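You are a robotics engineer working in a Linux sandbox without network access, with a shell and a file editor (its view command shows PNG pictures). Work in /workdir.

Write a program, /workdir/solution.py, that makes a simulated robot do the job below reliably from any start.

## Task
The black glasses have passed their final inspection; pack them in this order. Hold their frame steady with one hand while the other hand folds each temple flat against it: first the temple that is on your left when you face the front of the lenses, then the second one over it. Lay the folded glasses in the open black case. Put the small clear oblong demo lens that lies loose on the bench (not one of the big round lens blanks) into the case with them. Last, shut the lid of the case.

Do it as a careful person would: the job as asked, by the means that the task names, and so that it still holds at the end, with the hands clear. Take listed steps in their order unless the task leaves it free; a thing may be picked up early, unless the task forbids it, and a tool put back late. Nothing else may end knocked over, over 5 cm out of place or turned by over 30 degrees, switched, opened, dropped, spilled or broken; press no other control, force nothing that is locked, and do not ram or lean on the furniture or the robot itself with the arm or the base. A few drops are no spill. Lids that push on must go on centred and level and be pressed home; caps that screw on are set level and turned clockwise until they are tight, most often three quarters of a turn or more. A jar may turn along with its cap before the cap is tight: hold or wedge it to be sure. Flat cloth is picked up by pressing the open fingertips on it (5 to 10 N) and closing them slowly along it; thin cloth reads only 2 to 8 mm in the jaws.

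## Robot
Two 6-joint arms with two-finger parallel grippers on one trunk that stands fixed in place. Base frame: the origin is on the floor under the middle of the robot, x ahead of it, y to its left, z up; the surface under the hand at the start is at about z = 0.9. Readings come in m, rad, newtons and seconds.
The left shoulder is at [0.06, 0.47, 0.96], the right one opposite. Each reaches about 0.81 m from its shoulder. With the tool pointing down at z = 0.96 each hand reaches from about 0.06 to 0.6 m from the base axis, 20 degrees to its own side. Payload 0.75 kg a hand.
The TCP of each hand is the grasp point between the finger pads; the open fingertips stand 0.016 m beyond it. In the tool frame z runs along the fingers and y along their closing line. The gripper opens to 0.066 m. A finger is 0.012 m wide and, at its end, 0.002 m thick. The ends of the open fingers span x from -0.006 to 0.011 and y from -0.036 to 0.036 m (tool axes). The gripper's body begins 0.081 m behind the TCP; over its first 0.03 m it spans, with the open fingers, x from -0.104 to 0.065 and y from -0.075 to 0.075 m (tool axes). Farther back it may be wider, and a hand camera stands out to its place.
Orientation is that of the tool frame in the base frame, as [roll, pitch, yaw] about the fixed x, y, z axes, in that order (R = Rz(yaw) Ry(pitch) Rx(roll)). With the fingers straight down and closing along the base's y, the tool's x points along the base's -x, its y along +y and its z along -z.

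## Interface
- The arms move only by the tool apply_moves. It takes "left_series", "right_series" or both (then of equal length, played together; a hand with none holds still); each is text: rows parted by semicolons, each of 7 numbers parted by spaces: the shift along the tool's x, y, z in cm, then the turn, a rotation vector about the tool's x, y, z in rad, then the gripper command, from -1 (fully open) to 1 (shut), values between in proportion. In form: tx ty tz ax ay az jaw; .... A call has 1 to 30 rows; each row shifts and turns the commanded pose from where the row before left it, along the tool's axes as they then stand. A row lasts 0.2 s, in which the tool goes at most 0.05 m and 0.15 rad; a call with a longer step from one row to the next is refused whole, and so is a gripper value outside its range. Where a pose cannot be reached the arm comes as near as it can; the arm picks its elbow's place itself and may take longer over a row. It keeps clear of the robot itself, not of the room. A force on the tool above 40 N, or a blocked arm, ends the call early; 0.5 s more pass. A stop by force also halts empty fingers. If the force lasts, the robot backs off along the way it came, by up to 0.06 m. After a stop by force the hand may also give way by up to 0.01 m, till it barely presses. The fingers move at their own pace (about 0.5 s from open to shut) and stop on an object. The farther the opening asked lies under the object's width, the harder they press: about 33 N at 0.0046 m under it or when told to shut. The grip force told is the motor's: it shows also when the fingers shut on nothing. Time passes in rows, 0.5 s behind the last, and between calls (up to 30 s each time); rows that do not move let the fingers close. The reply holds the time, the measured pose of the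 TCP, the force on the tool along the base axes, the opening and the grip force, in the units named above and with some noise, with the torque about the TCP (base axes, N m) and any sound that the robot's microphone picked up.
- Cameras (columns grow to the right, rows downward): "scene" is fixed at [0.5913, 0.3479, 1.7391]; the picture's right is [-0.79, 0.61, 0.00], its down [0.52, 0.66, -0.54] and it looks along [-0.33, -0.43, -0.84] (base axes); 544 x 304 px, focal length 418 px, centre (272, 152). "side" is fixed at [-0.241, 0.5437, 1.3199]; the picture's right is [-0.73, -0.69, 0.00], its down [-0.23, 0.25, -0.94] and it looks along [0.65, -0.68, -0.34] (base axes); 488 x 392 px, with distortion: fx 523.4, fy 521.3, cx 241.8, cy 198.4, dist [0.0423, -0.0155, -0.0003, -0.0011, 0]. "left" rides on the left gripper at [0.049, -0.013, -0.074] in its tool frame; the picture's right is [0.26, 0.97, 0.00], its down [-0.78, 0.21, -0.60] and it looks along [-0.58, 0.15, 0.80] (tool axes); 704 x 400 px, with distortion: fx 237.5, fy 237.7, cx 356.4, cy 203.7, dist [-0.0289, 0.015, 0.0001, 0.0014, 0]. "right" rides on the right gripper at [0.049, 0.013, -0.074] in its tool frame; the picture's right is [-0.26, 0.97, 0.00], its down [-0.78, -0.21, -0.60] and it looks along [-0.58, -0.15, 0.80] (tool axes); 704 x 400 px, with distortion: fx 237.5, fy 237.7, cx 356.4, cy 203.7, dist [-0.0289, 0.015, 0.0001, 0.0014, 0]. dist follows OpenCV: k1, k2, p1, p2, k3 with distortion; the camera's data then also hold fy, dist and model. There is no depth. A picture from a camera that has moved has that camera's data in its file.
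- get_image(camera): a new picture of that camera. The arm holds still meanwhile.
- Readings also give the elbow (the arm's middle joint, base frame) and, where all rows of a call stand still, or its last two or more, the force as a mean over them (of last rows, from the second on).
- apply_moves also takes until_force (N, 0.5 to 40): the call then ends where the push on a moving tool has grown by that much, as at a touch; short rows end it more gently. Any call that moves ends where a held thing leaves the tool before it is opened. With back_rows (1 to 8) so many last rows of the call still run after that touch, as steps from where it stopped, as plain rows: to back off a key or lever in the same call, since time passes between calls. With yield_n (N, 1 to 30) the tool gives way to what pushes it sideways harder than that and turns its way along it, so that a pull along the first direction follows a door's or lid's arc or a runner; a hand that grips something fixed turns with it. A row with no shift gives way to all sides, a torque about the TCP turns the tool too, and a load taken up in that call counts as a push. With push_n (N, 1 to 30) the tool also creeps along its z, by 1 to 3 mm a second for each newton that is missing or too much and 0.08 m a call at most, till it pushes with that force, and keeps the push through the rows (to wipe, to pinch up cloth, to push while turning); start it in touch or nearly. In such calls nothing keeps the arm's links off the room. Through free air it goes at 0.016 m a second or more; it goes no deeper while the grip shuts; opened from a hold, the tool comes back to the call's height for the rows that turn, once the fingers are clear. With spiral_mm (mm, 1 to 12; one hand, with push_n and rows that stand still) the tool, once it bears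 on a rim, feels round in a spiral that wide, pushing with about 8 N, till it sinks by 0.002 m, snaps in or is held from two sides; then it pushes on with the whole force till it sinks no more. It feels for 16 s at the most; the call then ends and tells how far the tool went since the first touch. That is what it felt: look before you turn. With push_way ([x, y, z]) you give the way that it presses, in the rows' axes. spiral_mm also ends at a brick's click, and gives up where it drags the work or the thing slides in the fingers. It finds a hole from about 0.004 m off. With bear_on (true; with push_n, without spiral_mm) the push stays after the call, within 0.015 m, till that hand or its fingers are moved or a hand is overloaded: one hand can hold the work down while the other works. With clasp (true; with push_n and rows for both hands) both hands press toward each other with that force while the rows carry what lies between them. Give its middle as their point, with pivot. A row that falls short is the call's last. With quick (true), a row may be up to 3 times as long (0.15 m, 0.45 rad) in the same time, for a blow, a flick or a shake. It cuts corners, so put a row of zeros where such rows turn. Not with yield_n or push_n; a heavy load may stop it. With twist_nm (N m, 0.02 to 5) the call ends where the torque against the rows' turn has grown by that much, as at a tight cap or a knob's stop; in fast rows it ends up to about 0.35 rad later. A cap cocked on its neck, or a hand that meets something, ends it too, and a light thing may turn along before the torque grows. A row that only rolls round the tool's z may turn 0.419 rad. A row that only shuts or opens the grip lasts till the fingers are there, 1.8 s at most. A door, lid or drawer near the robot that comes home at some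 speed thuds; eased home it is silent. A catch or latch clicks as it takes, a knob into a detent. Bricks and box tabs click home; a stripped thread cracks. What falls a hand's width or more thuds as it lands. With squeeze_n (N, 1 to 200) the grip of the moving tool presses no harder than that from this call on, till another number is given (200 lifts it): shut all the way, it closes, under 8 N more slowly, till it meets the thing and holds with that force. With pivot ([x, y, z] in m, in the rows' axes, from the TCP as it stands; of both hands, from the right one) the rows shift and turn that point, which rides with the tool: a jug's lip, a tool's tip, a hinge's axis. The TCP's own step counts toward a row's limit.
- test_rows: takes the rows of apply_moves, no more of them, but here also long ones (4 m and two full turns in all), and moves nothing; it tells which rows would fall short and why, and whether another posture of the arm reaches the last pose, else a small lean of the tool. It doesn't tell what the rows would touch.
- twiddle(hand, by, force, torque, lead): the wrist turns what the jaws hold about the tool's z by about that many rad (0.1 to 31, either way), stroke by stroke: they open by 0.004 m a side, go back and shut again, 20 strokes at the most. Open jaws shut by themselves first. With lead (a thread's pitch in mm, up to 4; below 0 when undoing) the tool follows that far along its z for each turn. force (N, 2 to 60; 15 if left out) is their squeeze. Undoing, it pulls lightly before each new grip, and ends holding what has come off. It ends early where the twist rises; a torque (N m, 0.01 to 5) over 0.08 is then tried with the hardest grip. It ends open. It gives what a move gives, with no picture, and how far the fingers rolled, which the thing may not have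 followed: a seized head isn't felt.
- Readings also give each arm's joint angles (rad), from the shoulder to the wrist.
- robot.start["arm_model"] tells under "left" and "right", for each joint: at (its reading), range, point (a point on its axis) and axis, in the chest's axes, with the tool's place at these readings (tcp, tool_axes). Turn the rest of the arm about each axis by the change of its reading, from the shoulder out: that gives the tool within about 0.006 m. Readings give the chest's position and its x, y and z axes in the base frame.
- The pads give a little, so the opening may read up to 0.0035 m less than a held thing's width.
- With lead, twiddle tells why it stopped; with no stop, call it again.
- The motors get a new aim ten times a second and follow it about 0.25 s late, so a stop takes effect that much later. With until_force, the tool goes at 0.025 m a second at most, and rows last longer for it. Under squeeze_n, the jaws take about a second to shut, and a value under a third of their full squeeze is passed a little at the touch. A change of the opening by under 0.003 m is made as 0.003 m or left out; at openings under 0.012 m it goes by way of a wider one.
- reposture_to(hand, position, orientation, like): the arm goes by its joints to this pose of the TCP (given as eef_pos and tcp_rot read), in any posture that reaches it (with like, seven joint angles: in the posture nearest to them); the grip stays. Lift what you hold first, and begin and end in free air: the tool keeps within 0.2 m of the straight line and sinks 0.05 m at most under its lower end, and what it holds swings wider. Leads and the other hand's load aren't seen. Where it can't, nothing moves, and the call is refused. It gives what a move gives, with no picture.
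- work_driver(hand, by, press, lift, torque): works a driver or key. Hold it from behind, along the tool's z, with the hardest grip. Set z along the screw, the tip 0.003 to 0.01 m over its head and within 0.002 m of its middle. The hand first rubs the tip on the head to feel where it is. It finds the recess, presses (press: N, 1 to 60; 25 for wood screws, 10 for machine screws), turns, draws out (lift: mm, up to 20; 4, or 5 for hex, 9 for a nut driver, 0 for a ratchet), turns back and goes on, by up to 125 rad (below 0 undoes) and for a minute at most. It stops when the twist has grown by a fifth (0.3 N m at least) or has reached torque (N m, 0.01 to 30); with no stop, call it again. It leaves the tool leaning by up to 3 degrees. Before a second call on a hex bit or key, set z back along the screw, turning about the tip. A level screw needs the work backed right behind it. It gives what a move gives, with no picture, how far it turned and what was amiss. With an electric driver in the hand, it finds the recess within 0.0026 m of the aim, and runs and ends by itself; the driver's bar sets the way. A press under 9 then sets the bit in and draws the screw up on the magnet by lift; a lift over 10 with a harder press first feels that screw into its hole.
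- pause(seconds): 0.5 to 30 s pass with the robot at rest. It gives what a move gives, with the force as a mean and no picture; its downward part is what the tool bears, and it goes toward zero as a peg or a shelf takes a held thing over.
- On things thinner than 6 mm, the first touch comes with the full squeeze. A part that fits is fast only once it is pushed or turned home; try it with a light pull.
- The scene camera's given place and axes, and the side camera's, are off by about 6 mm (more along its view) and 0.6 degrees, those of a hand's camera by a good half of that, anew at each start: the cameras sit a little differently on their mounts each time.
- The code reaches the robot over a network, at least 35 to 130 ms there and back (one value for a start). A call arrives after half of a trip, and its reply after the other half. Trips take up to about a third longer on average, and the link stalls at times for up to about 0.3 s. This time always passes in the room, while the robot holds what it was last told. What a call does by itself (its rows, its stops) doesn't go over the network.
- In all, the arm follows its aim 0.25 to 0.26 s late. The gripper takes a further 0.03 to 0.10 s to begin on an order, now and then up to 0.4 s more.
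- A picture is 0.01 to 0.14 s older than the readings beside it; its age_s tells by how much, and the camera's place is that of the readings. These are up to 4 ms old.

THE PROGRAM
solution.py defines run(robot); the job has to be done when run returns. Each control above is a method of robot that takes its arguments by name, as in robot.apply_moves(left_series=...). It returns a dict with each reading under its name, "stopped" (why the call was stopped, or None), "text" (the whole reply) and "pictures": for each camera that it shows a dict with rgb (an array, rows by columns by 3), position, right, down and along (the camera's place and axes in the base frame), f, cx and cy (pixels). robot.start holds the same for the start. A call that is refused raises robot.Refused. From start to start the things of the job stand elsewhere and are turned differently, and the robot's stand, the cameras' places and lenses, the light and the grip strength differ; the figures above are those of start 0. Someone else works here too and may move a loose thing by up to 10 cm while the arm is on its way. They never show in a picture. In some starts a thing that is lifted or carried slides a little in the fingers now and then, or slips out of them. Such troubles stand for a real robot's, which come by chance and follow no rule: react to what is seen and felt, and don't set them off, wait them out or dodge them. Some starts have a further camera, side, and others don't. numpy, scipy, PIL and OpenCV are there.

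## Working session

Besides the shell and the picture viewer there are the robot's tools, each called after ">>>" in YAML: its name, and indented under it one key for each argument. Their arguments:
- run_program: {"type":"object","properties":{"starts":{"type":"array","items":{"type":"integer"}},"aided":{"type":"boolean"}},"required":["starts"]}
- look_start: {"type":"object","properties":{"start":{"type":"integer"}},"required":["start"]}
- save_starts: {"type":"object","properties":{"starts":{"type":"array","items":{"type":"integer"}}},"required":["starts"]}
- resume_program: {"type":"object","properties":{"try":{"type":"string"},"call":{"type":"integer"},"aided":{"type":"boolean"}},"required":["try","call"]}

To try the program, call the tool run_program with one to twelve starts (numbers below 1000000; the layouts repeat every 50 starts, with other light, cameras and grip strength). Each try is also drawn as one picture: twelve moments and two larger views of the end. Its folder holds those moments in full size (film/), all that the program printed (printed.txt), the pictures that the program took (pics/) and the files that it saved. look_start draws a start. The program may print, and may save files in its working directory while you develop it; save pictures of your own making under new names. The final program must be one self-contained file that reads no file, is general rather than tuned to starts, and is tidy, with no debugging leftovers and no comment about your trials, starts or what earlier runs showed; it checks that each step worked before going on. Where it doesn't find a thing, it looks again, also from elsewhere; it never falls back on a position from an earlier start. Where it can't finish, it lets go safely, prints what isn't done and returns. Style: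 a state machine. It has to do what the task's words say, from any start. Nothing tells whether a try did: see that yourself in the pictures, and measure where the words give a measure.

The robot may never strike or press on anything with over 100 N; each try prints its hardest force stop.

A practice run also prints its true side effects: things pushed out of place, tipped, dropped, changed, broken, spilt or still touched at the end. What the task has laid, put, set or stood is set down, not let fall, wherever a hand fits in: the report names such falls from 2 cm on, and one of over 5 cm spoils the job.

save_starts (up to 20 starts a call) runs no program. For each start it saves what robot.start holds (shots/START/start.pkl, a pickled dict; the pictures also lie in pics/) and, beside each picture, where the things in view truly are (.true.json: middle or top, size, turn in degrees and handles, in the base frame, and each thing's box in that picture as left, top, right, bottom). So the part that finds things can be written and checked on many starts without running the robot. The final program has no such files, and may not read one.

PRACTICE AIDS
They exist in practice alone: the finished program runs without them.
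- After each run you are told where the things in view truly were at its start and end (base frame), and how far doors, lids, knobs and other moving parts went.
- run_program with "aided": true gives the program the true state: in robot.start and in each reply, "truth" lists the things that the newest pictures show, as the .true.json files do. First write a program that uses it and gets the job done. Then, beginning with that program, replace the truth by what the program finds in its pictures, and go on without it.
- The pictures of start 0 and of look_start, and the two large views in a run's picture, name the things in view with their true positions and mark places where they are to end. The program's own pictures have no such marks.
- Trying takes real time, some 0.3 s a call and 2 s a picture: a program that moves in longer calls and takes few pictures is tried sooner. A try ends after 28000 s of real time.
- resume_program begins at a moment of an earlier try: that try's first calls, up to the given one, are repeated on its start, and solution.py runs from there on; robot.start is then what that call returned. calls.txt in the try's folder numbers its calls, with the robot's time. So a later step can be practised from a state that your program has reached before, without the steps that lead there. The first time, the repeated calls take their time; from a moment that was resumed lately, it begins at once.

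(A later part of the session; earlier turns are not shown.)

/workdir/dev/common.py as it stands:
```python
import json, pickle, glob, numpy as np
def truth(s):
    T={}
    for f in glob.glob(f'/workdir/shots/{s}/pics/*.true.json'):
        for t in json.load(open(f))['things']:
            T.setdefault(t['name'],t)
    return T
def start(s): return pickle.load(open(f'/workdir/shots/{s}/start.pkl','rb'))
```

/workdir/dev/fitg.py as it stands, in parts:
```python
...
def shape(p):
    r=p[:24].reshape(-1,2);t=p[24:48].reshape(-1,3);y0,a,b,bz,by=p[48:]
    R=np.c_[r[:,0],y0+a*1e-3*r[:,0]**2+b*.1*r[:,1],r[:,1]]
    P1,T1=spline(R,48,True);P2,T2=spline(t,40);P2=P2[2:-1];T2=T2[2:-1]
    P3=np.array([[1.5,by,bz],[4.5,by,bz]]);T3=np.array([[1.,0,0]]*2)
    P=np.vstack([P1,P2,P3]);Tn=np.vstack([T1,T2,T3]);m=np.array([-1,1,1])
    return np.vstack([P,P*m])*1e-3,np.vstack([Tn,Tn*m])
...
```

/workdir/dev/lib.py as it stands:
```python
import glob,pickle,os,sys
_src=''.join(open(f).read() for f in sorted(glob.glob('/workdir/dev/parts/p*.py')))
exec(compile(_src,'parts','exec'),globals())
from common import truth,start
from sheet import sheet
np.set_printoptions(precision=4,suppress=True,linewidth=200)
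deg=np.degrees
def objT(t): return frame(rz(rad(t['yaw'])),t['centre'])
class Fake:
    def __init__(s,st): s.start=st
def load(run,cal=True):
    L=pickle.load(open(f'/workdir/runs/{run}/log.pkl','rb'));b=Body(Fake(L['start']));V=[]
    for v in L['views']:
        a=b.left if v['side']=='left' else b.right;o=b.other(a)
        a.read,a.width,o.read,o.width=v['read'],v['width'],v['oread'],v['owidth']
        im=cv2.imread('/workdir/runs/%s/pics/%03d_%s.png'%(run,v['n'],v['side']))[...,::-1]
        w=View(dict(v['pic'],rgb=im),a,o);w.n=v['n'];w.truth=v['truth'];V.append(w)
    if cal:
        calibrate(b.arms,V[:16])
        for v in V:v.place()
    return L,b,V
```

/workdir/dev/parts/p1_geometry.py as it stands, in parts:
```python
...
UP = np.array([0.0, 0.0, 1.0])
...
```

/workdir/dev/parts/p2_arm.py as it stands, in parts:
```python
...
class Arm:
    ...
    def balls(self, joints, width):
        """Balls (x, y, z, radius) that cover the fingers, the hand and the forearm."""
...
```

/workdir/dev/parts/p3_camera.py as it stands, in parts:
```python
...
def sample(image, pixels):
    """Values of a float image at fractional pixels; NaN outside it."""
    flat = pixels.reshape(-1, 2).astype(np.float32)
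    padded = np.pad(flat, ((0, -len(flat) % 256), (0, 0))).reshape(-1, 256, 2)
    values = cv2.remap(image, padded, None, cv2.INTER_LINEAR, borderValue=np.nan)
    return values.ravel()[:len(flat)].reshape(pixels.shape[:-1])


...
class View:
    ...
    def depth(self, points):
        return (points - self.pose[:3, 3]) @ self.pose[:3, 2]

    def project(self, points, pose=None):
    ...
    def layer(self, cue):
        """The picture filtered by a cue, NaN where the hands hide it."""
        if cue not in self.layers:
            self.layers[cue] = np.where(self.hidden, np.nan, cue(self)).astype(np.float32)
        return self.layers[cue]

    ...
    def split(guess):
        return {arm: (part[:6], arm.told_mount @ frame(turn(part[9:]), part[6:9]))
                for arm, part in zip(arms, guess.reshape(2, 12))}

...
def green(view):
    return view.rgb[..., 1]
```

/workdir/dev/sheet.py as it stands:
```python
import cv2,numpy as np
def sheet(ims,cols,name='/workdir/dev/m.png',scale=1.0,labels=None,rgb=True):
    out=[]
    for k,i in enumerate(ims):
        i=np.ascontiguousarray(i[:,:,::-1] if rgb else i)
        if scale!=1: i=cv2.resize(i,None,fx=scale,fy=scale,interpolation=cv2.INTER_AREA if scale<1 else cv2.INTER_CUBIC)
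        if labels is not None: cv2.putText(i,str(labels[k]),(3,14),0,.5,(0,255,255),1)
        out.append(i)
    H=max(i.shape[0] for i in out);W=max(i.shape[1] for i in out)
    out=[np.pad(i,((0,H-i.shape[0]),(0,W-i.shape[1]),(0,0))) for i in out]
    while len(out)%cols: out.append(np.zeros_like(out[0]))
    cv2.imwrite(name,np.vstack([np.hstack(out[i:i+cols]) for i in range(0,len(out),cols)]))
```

>>> run_program:
  starts: [0]
  aided: true

```text
start 0: the program crashed; ended at 55 s after 54 calls; force stops 0; side effects: glasses is still touched; picture: runs/007_start0/film.png
truly, at the start (base frame, m): glasses middle [0.298, -0.034, 0.918], turned -123.0 degrees; left temple middle [0.396, -0.014, 0.907], turned to 0.0 degrees (shut 0.0, open 89.0); right temple middle [0.32, -0.131, 0.907], turned to 0.0 degrees (shut 0.0, open 89.0); black glasses case top [0.423, 0.155, 0.903], turned 46.0 degrees; demo lens middle [0.364, -0.273, 0.902], turned -154.0 degrees; glasses case middle [0.422, 0.156, 0.915], turned 46.0 degrees; black case lid middle [0.368, 0.209, 0.946], turned to 138.0 degrees (shut 0.0, open 138.0); spray button middle [0.57, 0.064, 0.982], slid to -0.0 (shut 0.0, open 0.005); lens spray middle [0.57, 0.064, 0.938], turned -90.0 degrees; lens envelope middle [0.547, -0.12, 0.9], turned -92.0 degrees; lens envelope middle [0.548, -0.028, 0.9], turned -92.0 degrees; lid middle [0.656, 0.0, 1.037], turned -82.0 degrees; precision screwdriver middle [0.609, 0.022, 0.904], turned -29.0 degrees; rinse bottle middle [0.656, 0.0, 0.97], turned -82.0 degrees
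truly, at the end (base frame, m): glasses middle [0.346, -0.002, 0.945], turned 178.0 degrees; left temple middle [0.413, -0.07, 0.977], turned to 0.1 degrees (shut 0.0, open 89.0); right temple middle [0.273, -0.065, 0.974], turned to 0.1 degrees (shut 0.0, open 89.0); black glasses case top [0.423, 0.155, 0.903], turned 46.0 degrees; demo lens middle [0.364, -0.273, 0.902], turned -154.0 degrees; glasses case middle [0.422, 0.156, 0.915], turned 46.0 degrees; black case lid middle [0.368, 0.209, 0.946], turned to 138.0 degrees (shut 0.0, open 138.0); lens envelope middle [0.548, -0.028, 0.9], turned -92.0 degrees; lens envelope middle [0.547, -0.12, 0.9], turned -92.0 degrees; spray button middle [0.57, 0.064, 0.982], slid to -0.0 (shut 0.0, open 0.005); lens spray middle [0.57, 0.064, 0.938], turned -90.0 degrees; precision screwdriver middle [0.609, 0.022, 0.904], turned -29.0 degrees; rinse bottle middle [0.656, 0.0, 0.97], turned -82.0 degrees; pliers middle [0.633, -0.222, 0.905], turned -106.0 degrees; backing strip middle [0.634, -0.246, 0.9], turned -94.0 degrees; pliers handle middle [0.639, -0.245, 0.905], turned to 0.0 degrees (shut 0.0, open 30.0)
truly, parts that move: left temple turns from 0 (shut) to 89 (open) degrees: 0 at the start, 0 to 0.1 on the way, 0.1 at the end; right temple turns from 0 (shut) to 89 (open) degrees: 0 at the start, 0 to 0.1 on the way, 0.1 at the end; black case lid turns from 0 (shut) to 138 (open) degrees: 138 at the start, 138 to 138 on the way, 138 at the end; spray button slides from 0 (shut) to 5 (open) mm: -0 at the start, -0 to -0 on the way, -0 at the end; pliers handle turns from 0 (shut) to 30 (open) degrees: 0 at the start, 0 to 0 on the way, 0 at the end
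630
[ 0.5719 -0.2333 -0.199  -3.0267  1.6068  2.8197] [ 4.243  -3.5384 -3.5309]
[ 1.5559  0.0707 -0.1356 -3.1526 -1.5477  0.4223] [ 1.5391 -2.4499 -1.7238]
(np.float64(0.47033003680832663), -1, -1)
at pinch call 39 G [0.298, -0.034, 0.918] -123.0 0 temples 0.0 0.0 lid 138.0 case [0.422, 0.156, 0.915] 0 lens [0.364, -0.273, 0.902] 0 w 0.0399 0.0 0.1
pinched call 42 G [0.299, -0.035, 0.919] -125.0 0 temples 0.1 0.1 lid 138.0 case [0.422, 0.156, 0.915] 0 lens [0.364, -0.273, 0.902] 0 w 0.0071 0.0 32.8
lifted call 45 G [0.295, -0.033, 0.955] -126.0 2 temples 0.1 0.1 lid 138.0 case [0.422, 0.156, 0.915] 0 lens [0.364, -0.273, 0.902] 0 w 0.0071 0.0 33.1
station call 49 G [0.345, -0.002, 0.945] 178.0 34 temples 0.1 0.1 lid 138.0 case [0.422, 0.156, 0.915] 0 lens [0.364, -0.273, 0.902] 0 w 0.0071 0.0 32.6
every row is in reach
real 58 s, cpu 2 s
Traceback (most recent call last):
  File "solution.py", line 612, in run
    def run(robot): harness(main,robot)
                    ~~~~~~~^^^^^^^^^^^^
  File "solution.py", line 544, in harness
    try: main(SPY)
         ~~~~^^^^^
  File "solution.py", line 605, in main
    b.glide(R,[f(-15)],within=.002);b.look(R);report(robot,'pre %d'%s)
    ~~~~~~~^^^^^^^^^^^^^^^^^^^^^^^^
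  File "solution.py", line 327, in glide
    self.follow({arm: path}, free)
    ~~~~~~~~~~~^^^^^^^^^^^^^^^^^^^
  File "solution.py", line 296, in follow
    self.send({arm: arm.aims_for(path) for arm, path in paths.items()}, rest)
    ~~~~~~~~~^^^^^^^^^^^^^^^^^^^^^^^^^^^^^^^^^^^^^^^^^^^^^^^^^^^^^^^^^^^^^^^^
  File "solution.py", line 292, in send
    raise Setback(f"the {arm.side} arm was held up: {reply['stopped']}")
<run_path>.Setback: the right arm was held up: stopped in row 2 (right hand): the arm was blocked; the commanded pose is now the measured one
```

View /workdir/runs/007_start0/film.png

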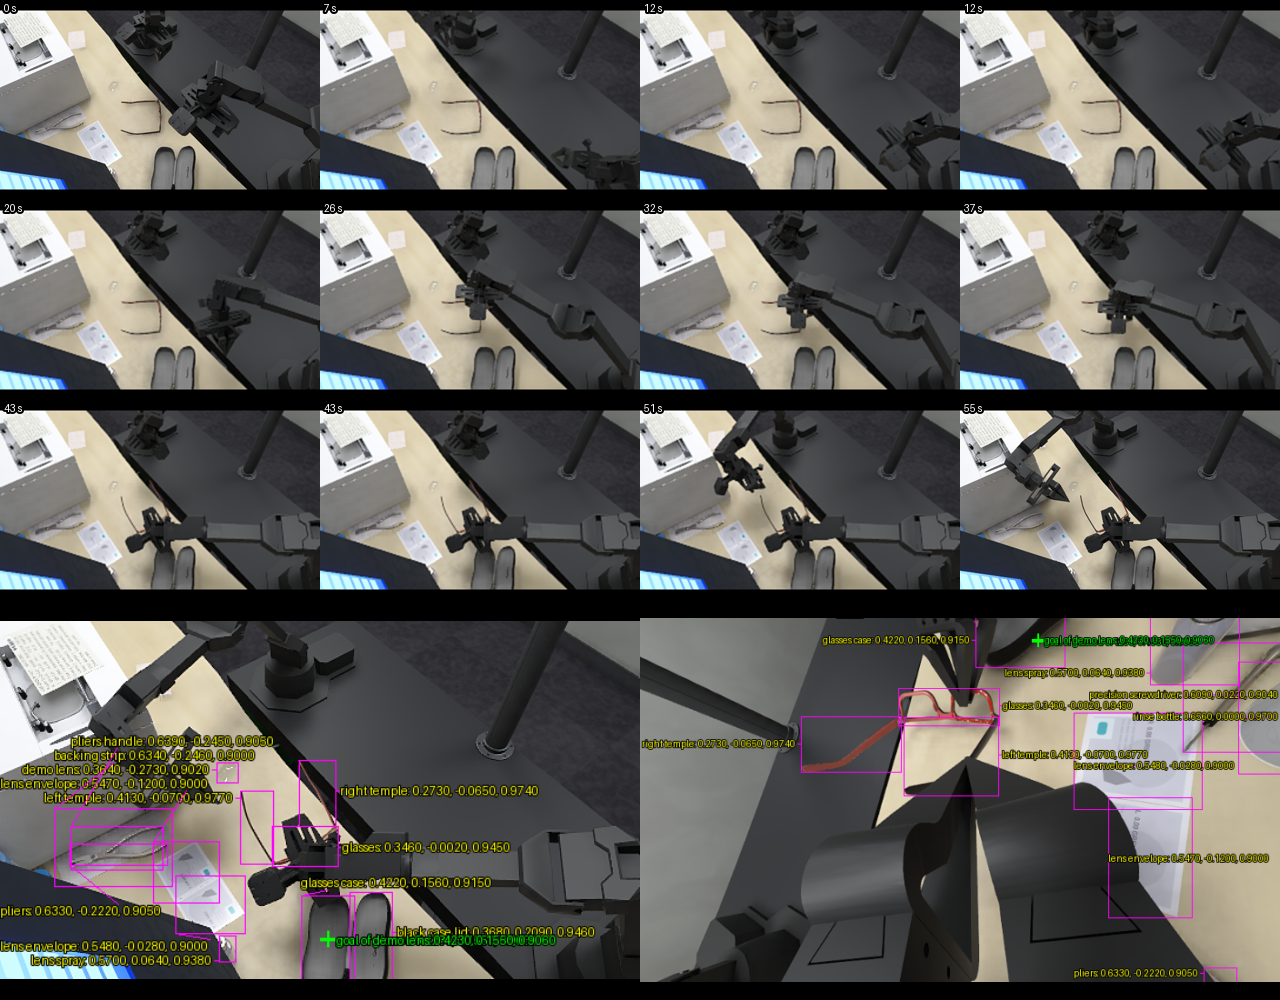

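```bash
cd /workdir/dev; ls ../runs/007_start0 ../runs/007_start0/pics | grep -v json | tail -22; python3 -c "
from lib import *
L=pickle.load(open('../runs/007_start0/log.pkl','rb'))
for l in L['log'][-5:]: print(l[0],l[1],l[2],l[3].get('text'))
"
```

```text
010_right.png
012_left.png
013_right.png
015_left.png
016_right.png
019_left.png
020_right.png
022_left.png
023_right.png
026_left.png
027_right.png
030_left.png
038_left.png
044_left.png
045_side.png
047_left.png
048_side.png
050_left.png
051_side.png
055_left.png
056_side.png
060_right.png
50 apply_moves {'right_series': '-0.71343 -0.48872 0.28599 -0.02431 -0.02473 0.06493 1.00000;-0.73079 -0.45584 0.29910 -0.02574 -0.02350 0.06551 1.00000;-0.80123 -0.49573 0.27369 -0.04824 -0.04535 0.12329 1.00000;-0.41734 -0.21877 0.13045 -0.02556 -0.02101 0.06199 1.00000;-0.42429 -0.20644 0.12427 -0.02647 -0.01986 0.06219 1.00000;-0.43110 -0.19394 0.11760 -0.02732 -0.01868 0.06238 1.00000;-0.43771 -0.18122 0.11038 -0.02812 -0.01746 0.06256 1.00000;-0.44419 -0.16826 0.10266 -0.02887 -0.01621 0.06273 1.00000;-0.45048 -0.15501 0.09438 -0.02956 -0.01493 0.06288 1.00000;-0.45660 -0.14143 0.08559 -0.03019 -0.01362 0.06302 1.00000;-0.46250 -0.12747 0.07623 -0.03077 -0.01229 0.06314 1.00000;-0.46820 -0.11311 0.06637 -0.03129 -0.01093 0.06326 1.00000;-0.47360 -0.09829 0.05592 -0.03175 -0.00955 0.06336 1.00000;-0.47872 -0.08299 0.04497 -0.03215 -0.00815 0.06344 1.00000;-0.48346 -0.06717 0.03344 -0.03250 -0.00674 0.06352 1.00000;-0.48781 -0.05081 0.02141 -0.03278 -0.00531 0.06358 1.00000;-0.49166 -0.03388 0.00881 -0.03300 -0.00387 0.06362 1.00000;-0.49499 -0.01638 -0.00428 -0.03317 -0.00242 0.06366 1.00000;-0.49767 0.00171 -0.01794 -0.03327 -0.00096 0.06368 1.00000;-0.49967 0.02039 -0.03206 -0.03330 0.00051 0.06369 1.00000;-0.50087 0.03964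 -0.04675 -0.03328 0.00198 0.06368 1.00000;-0.50123 0.05944 -0.06187 -0.03319 0.00346 0.06366 1.00000;-0.50060 0.07977 -0.07755 -0.03304 0.00493 0.06363 1.00000;-0.49896 0.10058 -0.09364 -0.03282 0.00641 0.06358 1.00000;-0.49616 0.12182 -0.11025 -0.03254 0.00788 0.06352 1.00000;-0.49217 0.14343 -0.12725 -0.03219 0.00934 0.06345 1.00000;-0.48685 0.16534 -0.14475 -0.03178 0.01079 0.06337 1.00000;-0.48019 0.18745 -0.16260 -0.03130 0.01223 0.06327 1.00000;-0.47204 0.20968 -0.18091 -0.03075 0.01365 0.06317 1.00000;-0.46242 0.23192 -0.19954 -0.03014 0.01506 0.06305 1.00000'} time_s: 51.0
left_eef_pos: [0.3839, 0.0091, 0.965]
left_tcp_rot: [-2.491, 0.075, 3.044]
left_force: [-7.2, 5.6, -0.7]
left_wrist_torque: [-0.05, -0.26, 0.14]
left_gripper_width: 0.0071
left_grasp_force: 33.3
left_joint angles: [0.808, 0.436, 0.0, 1.415, 0.583, 0.873, 0.396]
left_elbow: [0.1851, 0.339, 1.2071]
right_eef_pos: [0.3783, -0.1575, 1.0408]
right_tcp_rot: [2.93, -0.499, 3.051]
right_force: [-15.4, -9.5, -4.2]
right_wrist_torque: [-0.29, 0.19, 0.19]
right_gripper_width: 0.0
right_grasp_force: 25.9
right_joint angles: [0.572, 0.454, 0.0, 1.089, 0.489, 1.84, 0.791]
right_elbow: [0.216, -0.3698, 1.204]
right joints allow a turn about the tool's z of: [2.269, -3.84]
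chest position: [-0.0001, -0.0001, 0.96]
chest axes: [[1.0, 0.0, 0.0], [0.0, 1.0, 0.0], [0.0, 0.0, 1.0]]
51 apply_moves {'right_series': '-0.45116 0.25404 -0.21860 -0.02946 0.01644 0.06291 1.00000;-0.43834 0.27593 -0.23793 -0.02871 0.01780 0.06277 1.00000;-0.42379 0.29744 -0.25765 -0.02789 0.01913 0.06261 1.00000;-0.40761 0.31844 -0.27760 -0.02701 0.02044 0.06244 1.00000;-0.38967 0.33877 -0.29789 -0.02607 0.02170 0.06227 1.00000;-0.37008 0.35827 -0.31836 -0.02505 0.02293 0.06208 1.00000;-0.34873 0.37678 -0.33913 -0.02398 0.02412 0.06187 1.00000;-0.32578 0.39414 -0.36002 -0.02283 0.02526 0.06166 1.00000;-0.30115 0.41018 -0.38116 -0.02163 0.02636 0.06144 1.00000;-0.56007 0.83741 -0.82749 -0.03945 0.05582 0.12215 1.00000;-0.44735 0.88558 -0.91368 -0.03393 0.05952 0.12115 1.00000;-0.32458 0.91791 -1.00027 -0.02798 0.06269 0.12007 1.00000;-0.19400 0.93206 -1.08677 -0.02165 0.06527 0.11893 1.00000;0.00000 0.00000 0.00000 0.00000 0.00000 0.00000 1.00000'} time_s: 54.4
left_eef_pos: [0.3842, 0.0091, 0.9649]
left_tcp_rot: [-2.491, 0.075, 3.044]
left_force: [-6.1, 5.1, -0.2]
left_wrist_torque: [-0.04, -0.22, 0.08]
left_gripper_width: 0.0071
left_grasp_force: 32.6
left_joint angles: [0.808, 0.436, 0.0, 1.415, 0.583, 0.873, 0.396]
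left_elbow: [0.1851, 0.339, 1.2071]
right_eef_pos: [0.4602, -0.1312, 1.0741]
right_tcp_rot: [-2.812, -0.979, 1.772]
right_force: [-22.6, 7.9, 0.5]
right_wrist_torque: [0.72, 0.26, 1.19]
right_gripper_width: 0.0
right_grasp_force: 25.8
right_joint angles: [0.38, 0.674, 0.0, 0.824, 1.018, 1.789, 1.737]
right_elbow: [0.277, -0.383, 1.1568]
right joints allow a turn about the tool's z of: [1.222, -4.712]
the right forearm leant on something, up to 21 N
chest position: [-0.0004, 0.0007, 0.9601]
chest axes: [[1.0, 0.0, 0.0005], [0.0, 1.0, -0.0007], [-0.0005, 0.0007, 1.0]]
52 get_image {'camera': 'right'} taken
53 test_rows {'right_series': '-0.16982 0.02059 8.94412 0.00082 0.00113 0.00376 1.00000;0.01429 -0.72232 0.11816 -0.00072 0.00044 0.00072 1.00000;0.01482 -0.71032 0.18120 -0.00067 0.00038 0.00075 1.00000;0.01530 -0.69287 0.24290 -0.00062 0.00032 0.00078 1.00000;0.01574 -0.67012 0.30282 -0.00057 0.00027 0.00081 1.00000;0.01613 -0.64222 0.36050 -0.00052 0.00022 0.00084 1.00000;0.01648 -0.60938 0.41549 -0.00047 0.00017 0.00087 1.00000;0.01680 -0.57183 0.46738 -0.00043 0.00012 0.00090 1.00000;0.01711 -0.52987 0.51578 -0.00039 0.00007 0.00092 1.00000;0.01742 -0.48379 0.56031 -0.00035 0.00003 0.00094 1.00000;0.01775 -0.43395 0.60062 -0.00031 -0.00002 0.00096 1.00000;0.01811 -0.38073 0.63642 -0.00028 -0.00006 0.00097 1.00000;0.01852 -0.32453 0.66742 -0.00024 -0.00009 0.00097 1.00000;0.01898 -0.26578 0.69339 -0.00021 -0.00013 0.00096 1.00000;0.01950 -0.20495 0.71412 -0.00018 -0.00016 0.00094 1.00000;0.02008 -0.14251 0.72945 -0.00015 -0.00019 0.00092 1.00000;0.02070 -0.07895 0.73925 -0.00012 -0.00021 0.00088 1.00000;0.02137 -0.01476 0.74346 -0.00009 -0.00023 0.00084 1.00000;0.02205 0.04955 0.74203 -0.00006 -0.00024 0.00079 1.00000;0.02273 0.11347 0.73497 -0.00003 -0.00025 0.00073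 1.00000;0.02336 0.17651 0.72233 0.00001 -0.00026 0.00066 1.00000;0.02391 0.23817 0.70419 0.00005 -0.00026 0.00059 1.00000'} every row is in reach
54 apply_moves {'right_series': '1.65994 -1.08672 1.91072 -0.00974 -0.00899 -0.05013 1.00000;-0.91422 0.40290 1.69696 -0.00974 -0.00001 0.03071 1.00000;-0.90397 0.41493 1.69848 -0.00966 -0.00024 0.03063 1.00000;-2.61272 1.13100 2.90714 0.01450 -0.00392 0.06666 1.00000;0.00000 0.00000 0.00000 0.00000 0.00000 0.00000 1.00000'} time_s: 55.4
left_eef_pos: [0.3843, 0.0092, 0.9649]
left_tcp_rot: [-2.489, 0.075, 3.044]
left_force: [-0.7, -0.3, 0.7]
left_wrist_torque: [0.2, 0.01, -0.06]
left_gripper_width: 0.0071
left_grasp_force: 33.0
left_joint angles: [0.806, 0.438, 0.0, 1.415, 0.583, 0.873, 0.396]
left_elbow: [0.1851, 0.339, 1.2071]
right_eef_pos: [0.4619, -0.1291, 1.0709]
right_tcp_rot: [-2.818, -0.962, 1.742]
right_force: [9.7, 8.0, 4.8]
right_wrist_torque: [0.61, 0.07, 0.07]
right_gripper_width: 0.0
right_grasp_force: 26.4
right_joint angles: [0.384, 0.654, 0.0, 0.859, 0.998, 1.747, 1.742]
right_elbow: [0.2732, -0.384, 1.162]
right joints allow a turn about the tool's z of: [1.222, -4.712]
the right forearm leant on something, up to 35 N
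chest position: [0.0001, 0.0005, 0.9601]
chest axes: [[1.0, 0.0, -0.0001], [0.0, 1.0, -0.0004], [0.0001, 0.0004, 1.0]]
stops so far: 1
stopped in row 2 (right hand): the arm was blocked; the commanded pose is now the measured one
```

```bash
cd /workdir/dev; cat > t_map.py <<'EOF'
from lib import *
L,b,V=load(sys.argv[1])
def yellow(view):
    rgb=cv2.GaussianBlur(view.rgb.astype(np.float32),(0,0),1.5)+4
    return np.log(rgb[...,0]/rgb[...,2])
sheet([v.rgb for v in V[:16]],4,scale=.5,labels=[v.n for v in V[:16]])
ims=[cv2.applyColorMap(np.clip((yellow(v)+.2)*320,0,255).astype(np.uint8),cv2.COLORMAP_TURBO)[...,::-1] for v in V[:16]]
sheet(ims,4,name='m2.png',scale=.5)
EOF
python3 t_map.py 007_start0
```

```text
[ WARN:0@0.238] global loadsave.cpp:275 findDecoder imread_('/workdir/runs/007_start0/pics/008_left.png'): can't open/read file: check file path/integrity
Traceback (most recent call last):
  File "/workdir/dev/t_map.py", line 2, in <module>
    L,b,V=load(sys.argv[1])
          ~~~~^^^^^^^^^^^^^
  File "/workdir/dev/lib.py", line 16, in load
    im=cv2.imread('/workdir/runs/%s/pics/%03d_%s.png'%(run,v['n'],v['side']))[...,::-1]
       ~~~~~~~~~~~~~~~~~~~~~~~~~~~~~~~~~~~~~~~~~~~~~~~~~~~~~~~~~~~~~~~~~~~~~~^^^^^^^^^^
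TypeError: 'NoneType' object is not subscriptable
```

View /workdir/dev/m.png

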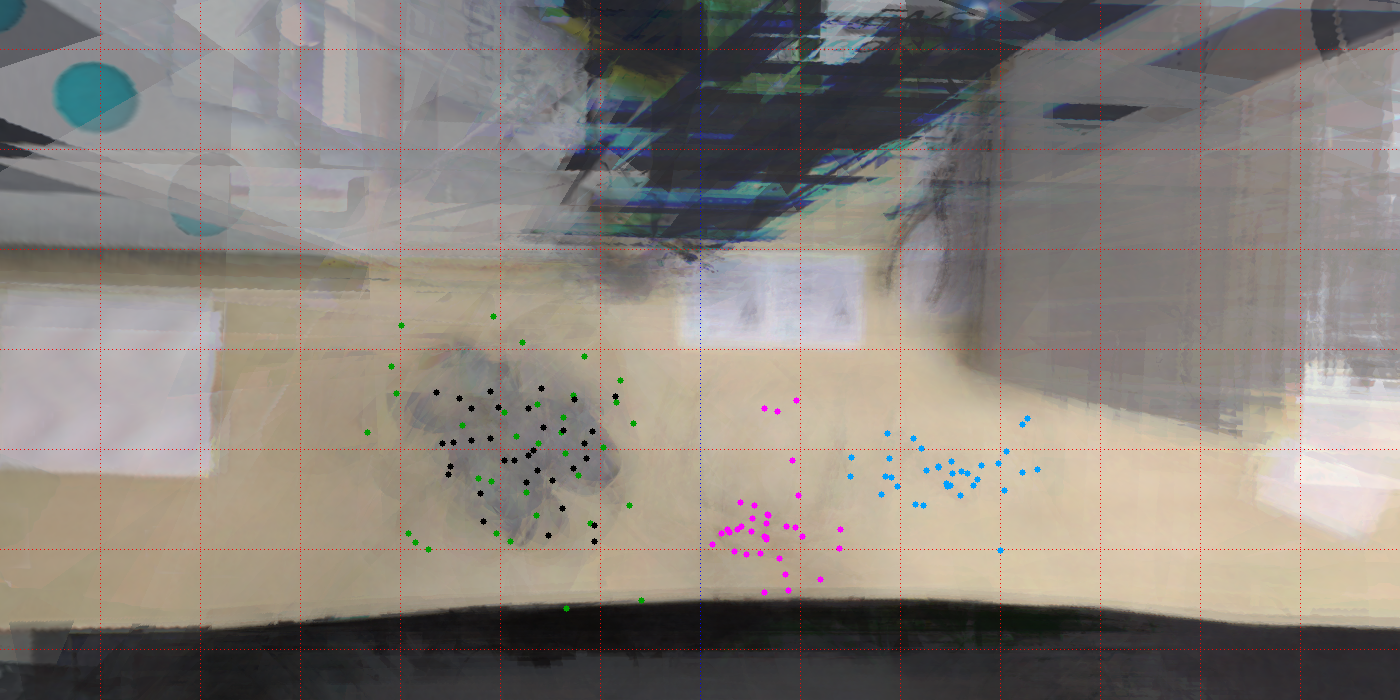

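View /workdir/dev/m2.png

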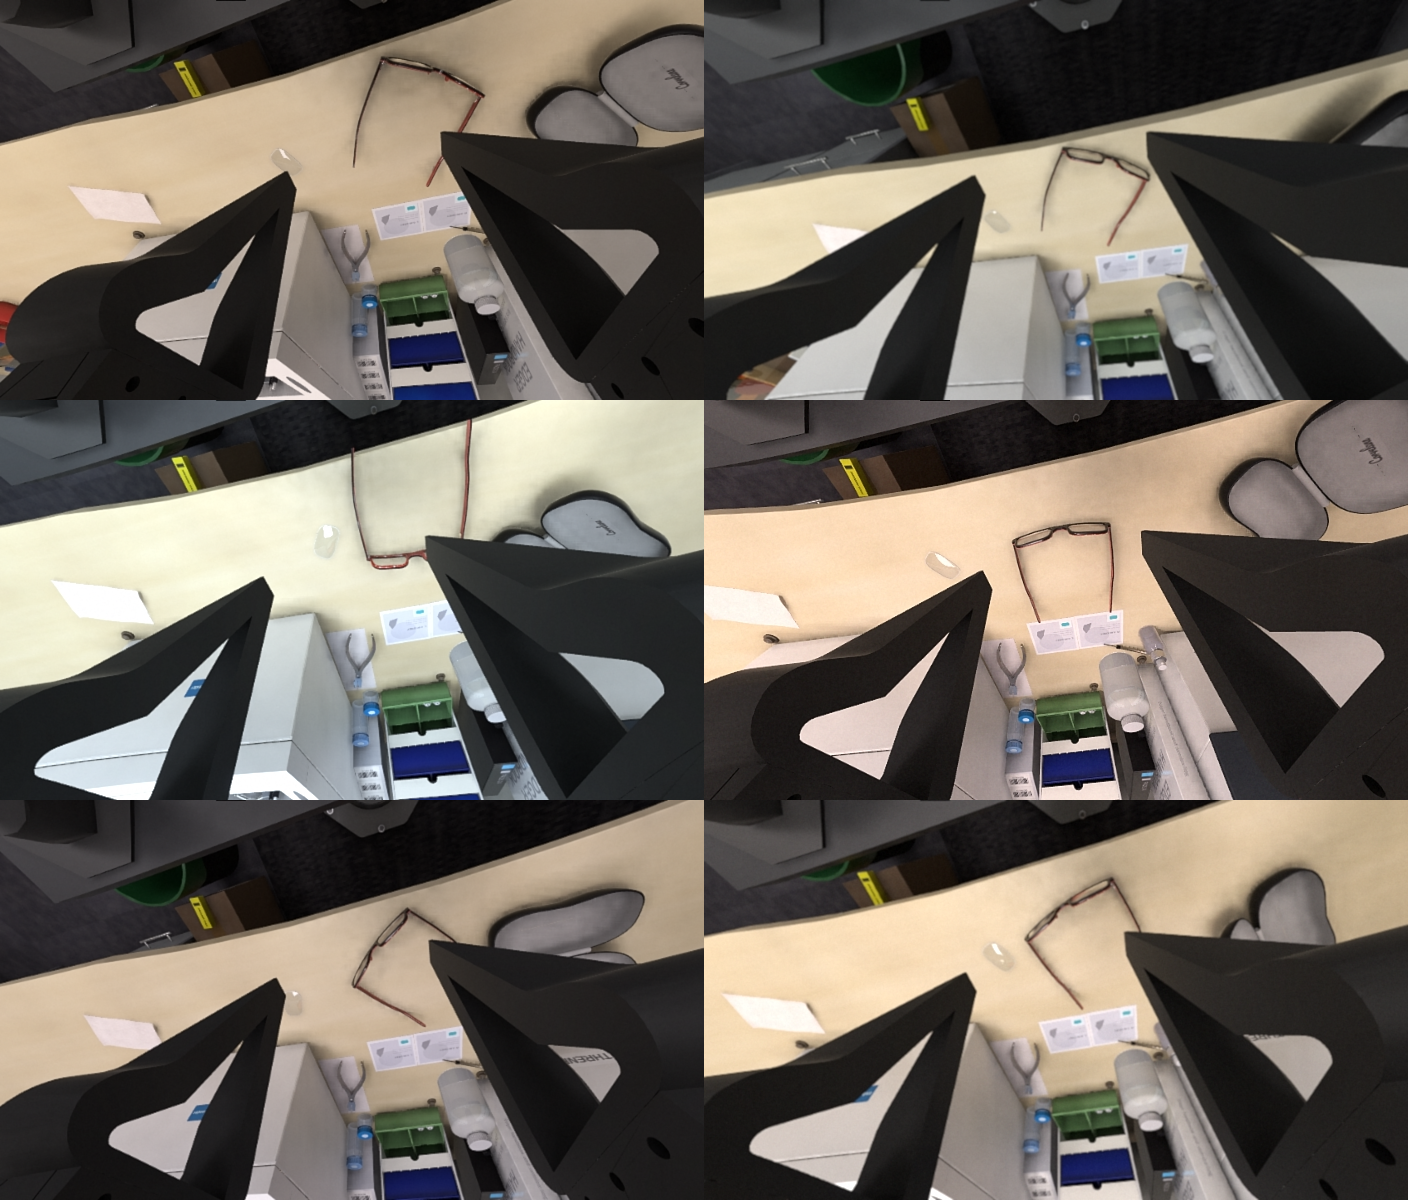

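```bash
cd /workdir/dev; python3 - <<'EOF'
s=open('lib.py').read()
s=s.replace("V=[]\n","V=[]\n    F={h:iter([f for f in sorted(glob.glob(f'/workdir/runs/{run}/pics/*_{h}.png'),key=lambda f:int(os.path.basename(f).split('_')[0])) if '/000_' not in f]) for h in('left','right')}\n")
s=s.replace("cv2.imread('/workdir/runs/%s/pics/%03d_%s.png'%(run,v['n'],v['side']))","cv2.imread(next(F[v['side']]))")
open('lib.py','w').write(s)
EOF
head -20 ../runs/007_start0/calls.txt; python3 t_map.py 007_start0
```

```text
1 2.6 s apply_moves
2 2.6 s get_image
3 2.7 s get_image
4 4.8 s apply_moves
5 4.9 s get_image
6 4.9 s get_image
7 7.3 s apply_moves
8 7.3 s get_image
9 7.4 s get_image
10 9.2 s apply_moves
11 9.2 s get_image
12 9.3 s get_image
13 12.2 s apply_moves
14 12.3 s get_image
15 12.3 s get_image
16 14.7 s apply_moves
17 14.7 s get_image
18 14.8 s get_image
19 16.8 s apply_moves
20 16.8 s get_image
```

View /workdir/dev/m.png

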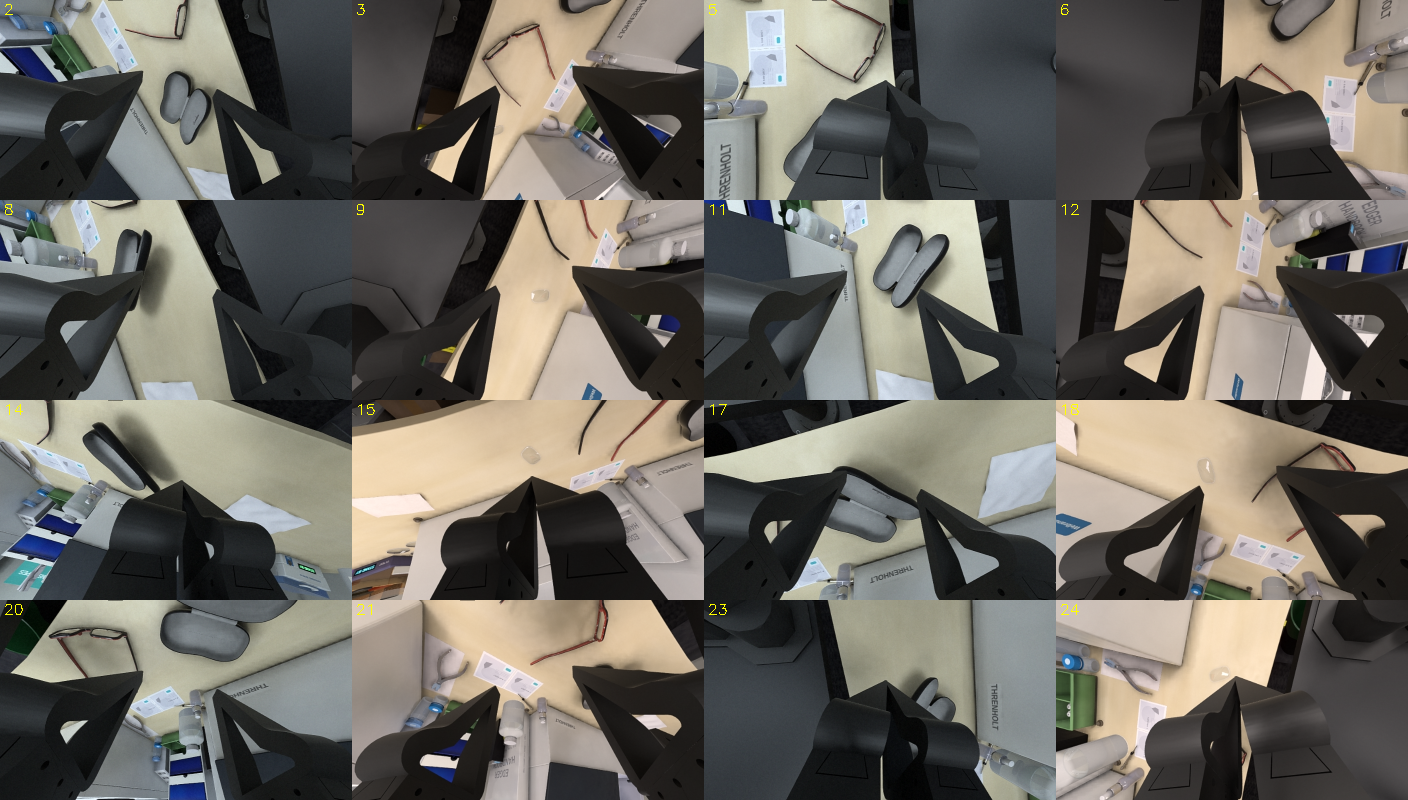

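View /workdir/dev/m2.png

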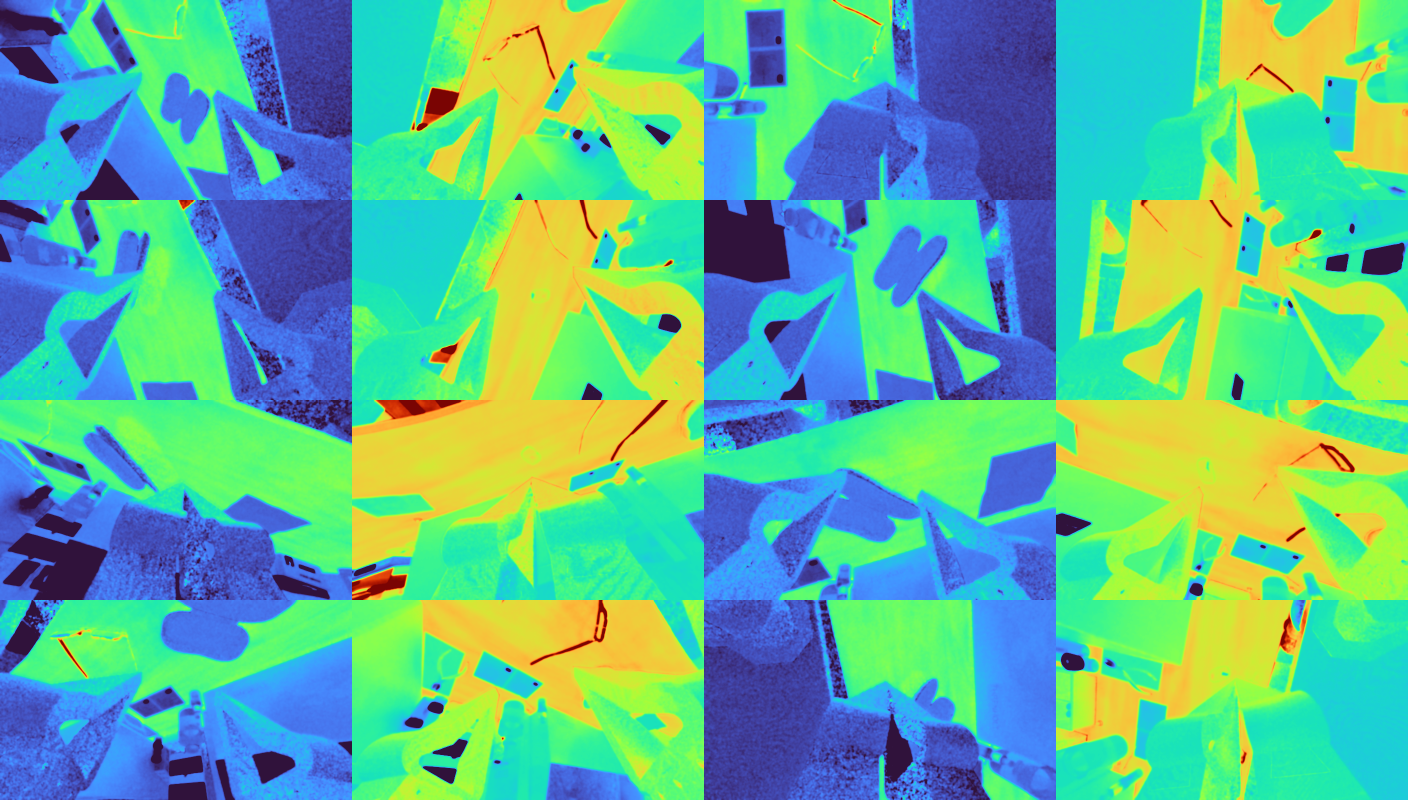

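```bash
cd /workdir/dev; cat > parts/p4_room.py <<'EOF'


# ---------------------------------------------------------------- the bench and what stands on it

def yellowness(view):
    rgb = cv2.GaussianBlur(view.rgb.astype(np.float32), (0, 0), 1.5) + 4
    return np.log(rgb[..., 0] / rgb[..., 2])


def floor_plan(xs, ys, z):
    """A grid of points at one height."""
    return np.stack(np.meshgrid(xs, ys, [z], indexing="ij"), -1)[:, :, 0]


class Room:
    """A height map: space is free where a camera has looked through it at the bare bench."""

    CELL, TALL = 0.01, 0.32
    XS, YS = np.arange(0.05, 0.85, CELL), np.arange(-0.7, 0.7, CELL)

    def __init__(self, views, level):
        self.level = level
        self.plan = floor_plan(self.XS, self.YS, level)
        self.height = np.full(self.plan.shape[:2], self.TALL)
        self.shade = {}
        work = self.plan[(np.abs(self.plan[..., 0] - 0.38) < 0.12) & (np.abs(self.plan[..., 1]) < 0.4)]
        for arm in {view.arm for view in views}:
            seen = np.hstack([[sample(view.layer(cue), view.project(work)) for cue in (yellowness, green)]
                              for view in views if view.arm is arm])
            seen = seen[:, seen[1] > 0.6 * np.nanpercentile(seen[1], 80)]
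            self.shade[arm] = np.percentile(seen[0], 60), np.median(seen[1])
        self.carve(views)

    def bare(self, view):
        """1 where the picture shows the bench itself."""
        yellow, light = self.shade[view.arm]
        like = (np.abs(yellowness(view) - yellow - 0.01) < 0.075) & (green(view) > 0.5 * light)
        return cv2.erode(like.astype(np.uint8), np.ones((5, 5), np.uint8))

    def carve(self, views):
        for view, z in itertools.product(views, np.arange(0, self.TALL, self.CELL)):
            points = self.plan[self.height > z] + z * UP
            free = (sample(view.layer(self.bare), view.project(points)) > 0.99) & (view.depth(points) > 0.02)
            self.height[self.height > z] = np.where(free, z, self.height[self.height > z])
        self.flat = self.height == 0
        self.edge = self.XS[np.argmax(self.flat[:, np.abs(self.YS) < 0.25].mean(1) > 0.5)]
        self.rebuild()

    def rebuild(self, known=()):
        """Work out distances, leaving out the ground under things whose shape is known."""
        height = ndimage.grey_closing(ndimage.grey_opening(self.height, 2), 3)
        height[self.XS < self.edge + 0.05] = 0
        for points in known:
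            near = norm(self.plan[:, :, None, :2] - points[:, :2], axis=3).min(2) < 0.045
            height[near & (height < 0.13)] = 0
        solid = height[..., None] > np.arange(0.015, 0.45, self.CELL)
        self.distance = ndimage.distance_transform_edt(~solid, self.CELL)
        self.shown = height

    def clearance(self, balls):
        """How far each ball is from what stands on the bench."""
        cells = (balls[:, :3] - [self.XS[0], self.YS[0], self.level + 0.015]) / self.CELL
        return ndimage.map_coordinates(self.distance, cells.T, order=1, mode="nearest") - balls[:, 3]
EOF
cat > t_map.py <<'EOF'
from lib import *
import time
ims=[]
for run in sys.argv[1:]:
    L,b,V=load(run);t=time.time();r=Room(V[:16],.9);print(time.time()-t,r.edge,list(r.shade.values()))
    for h in(r.height,r.shown):
        im=cv2.applyColorMap((h/.32*255).astype(np.uint8),cv2.COLORMAP_TURBO)[::-1,::-1,::-1]
        im=cv2.resize(im,None,fx=5,fy=5,interpolation=0);im[::50]//=2;im[:,::50]//=2;ims.append(im)
sheet(ims,2)
EOF
python3 t_map.py 007_start0 006_start8
```

```text
0.4151480197906494 0.25000000000000006 [(np.float32(0.29981506), np.float32(186.0)), (np.float32(0.1361504), np.float32(179.03613))]
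0.37399768829345703 0.25000000000000006 [(np.float32(0.16644478), np.float32(208.35742)), (np.float32(0.24662362), np.float32(196.79053))]
```

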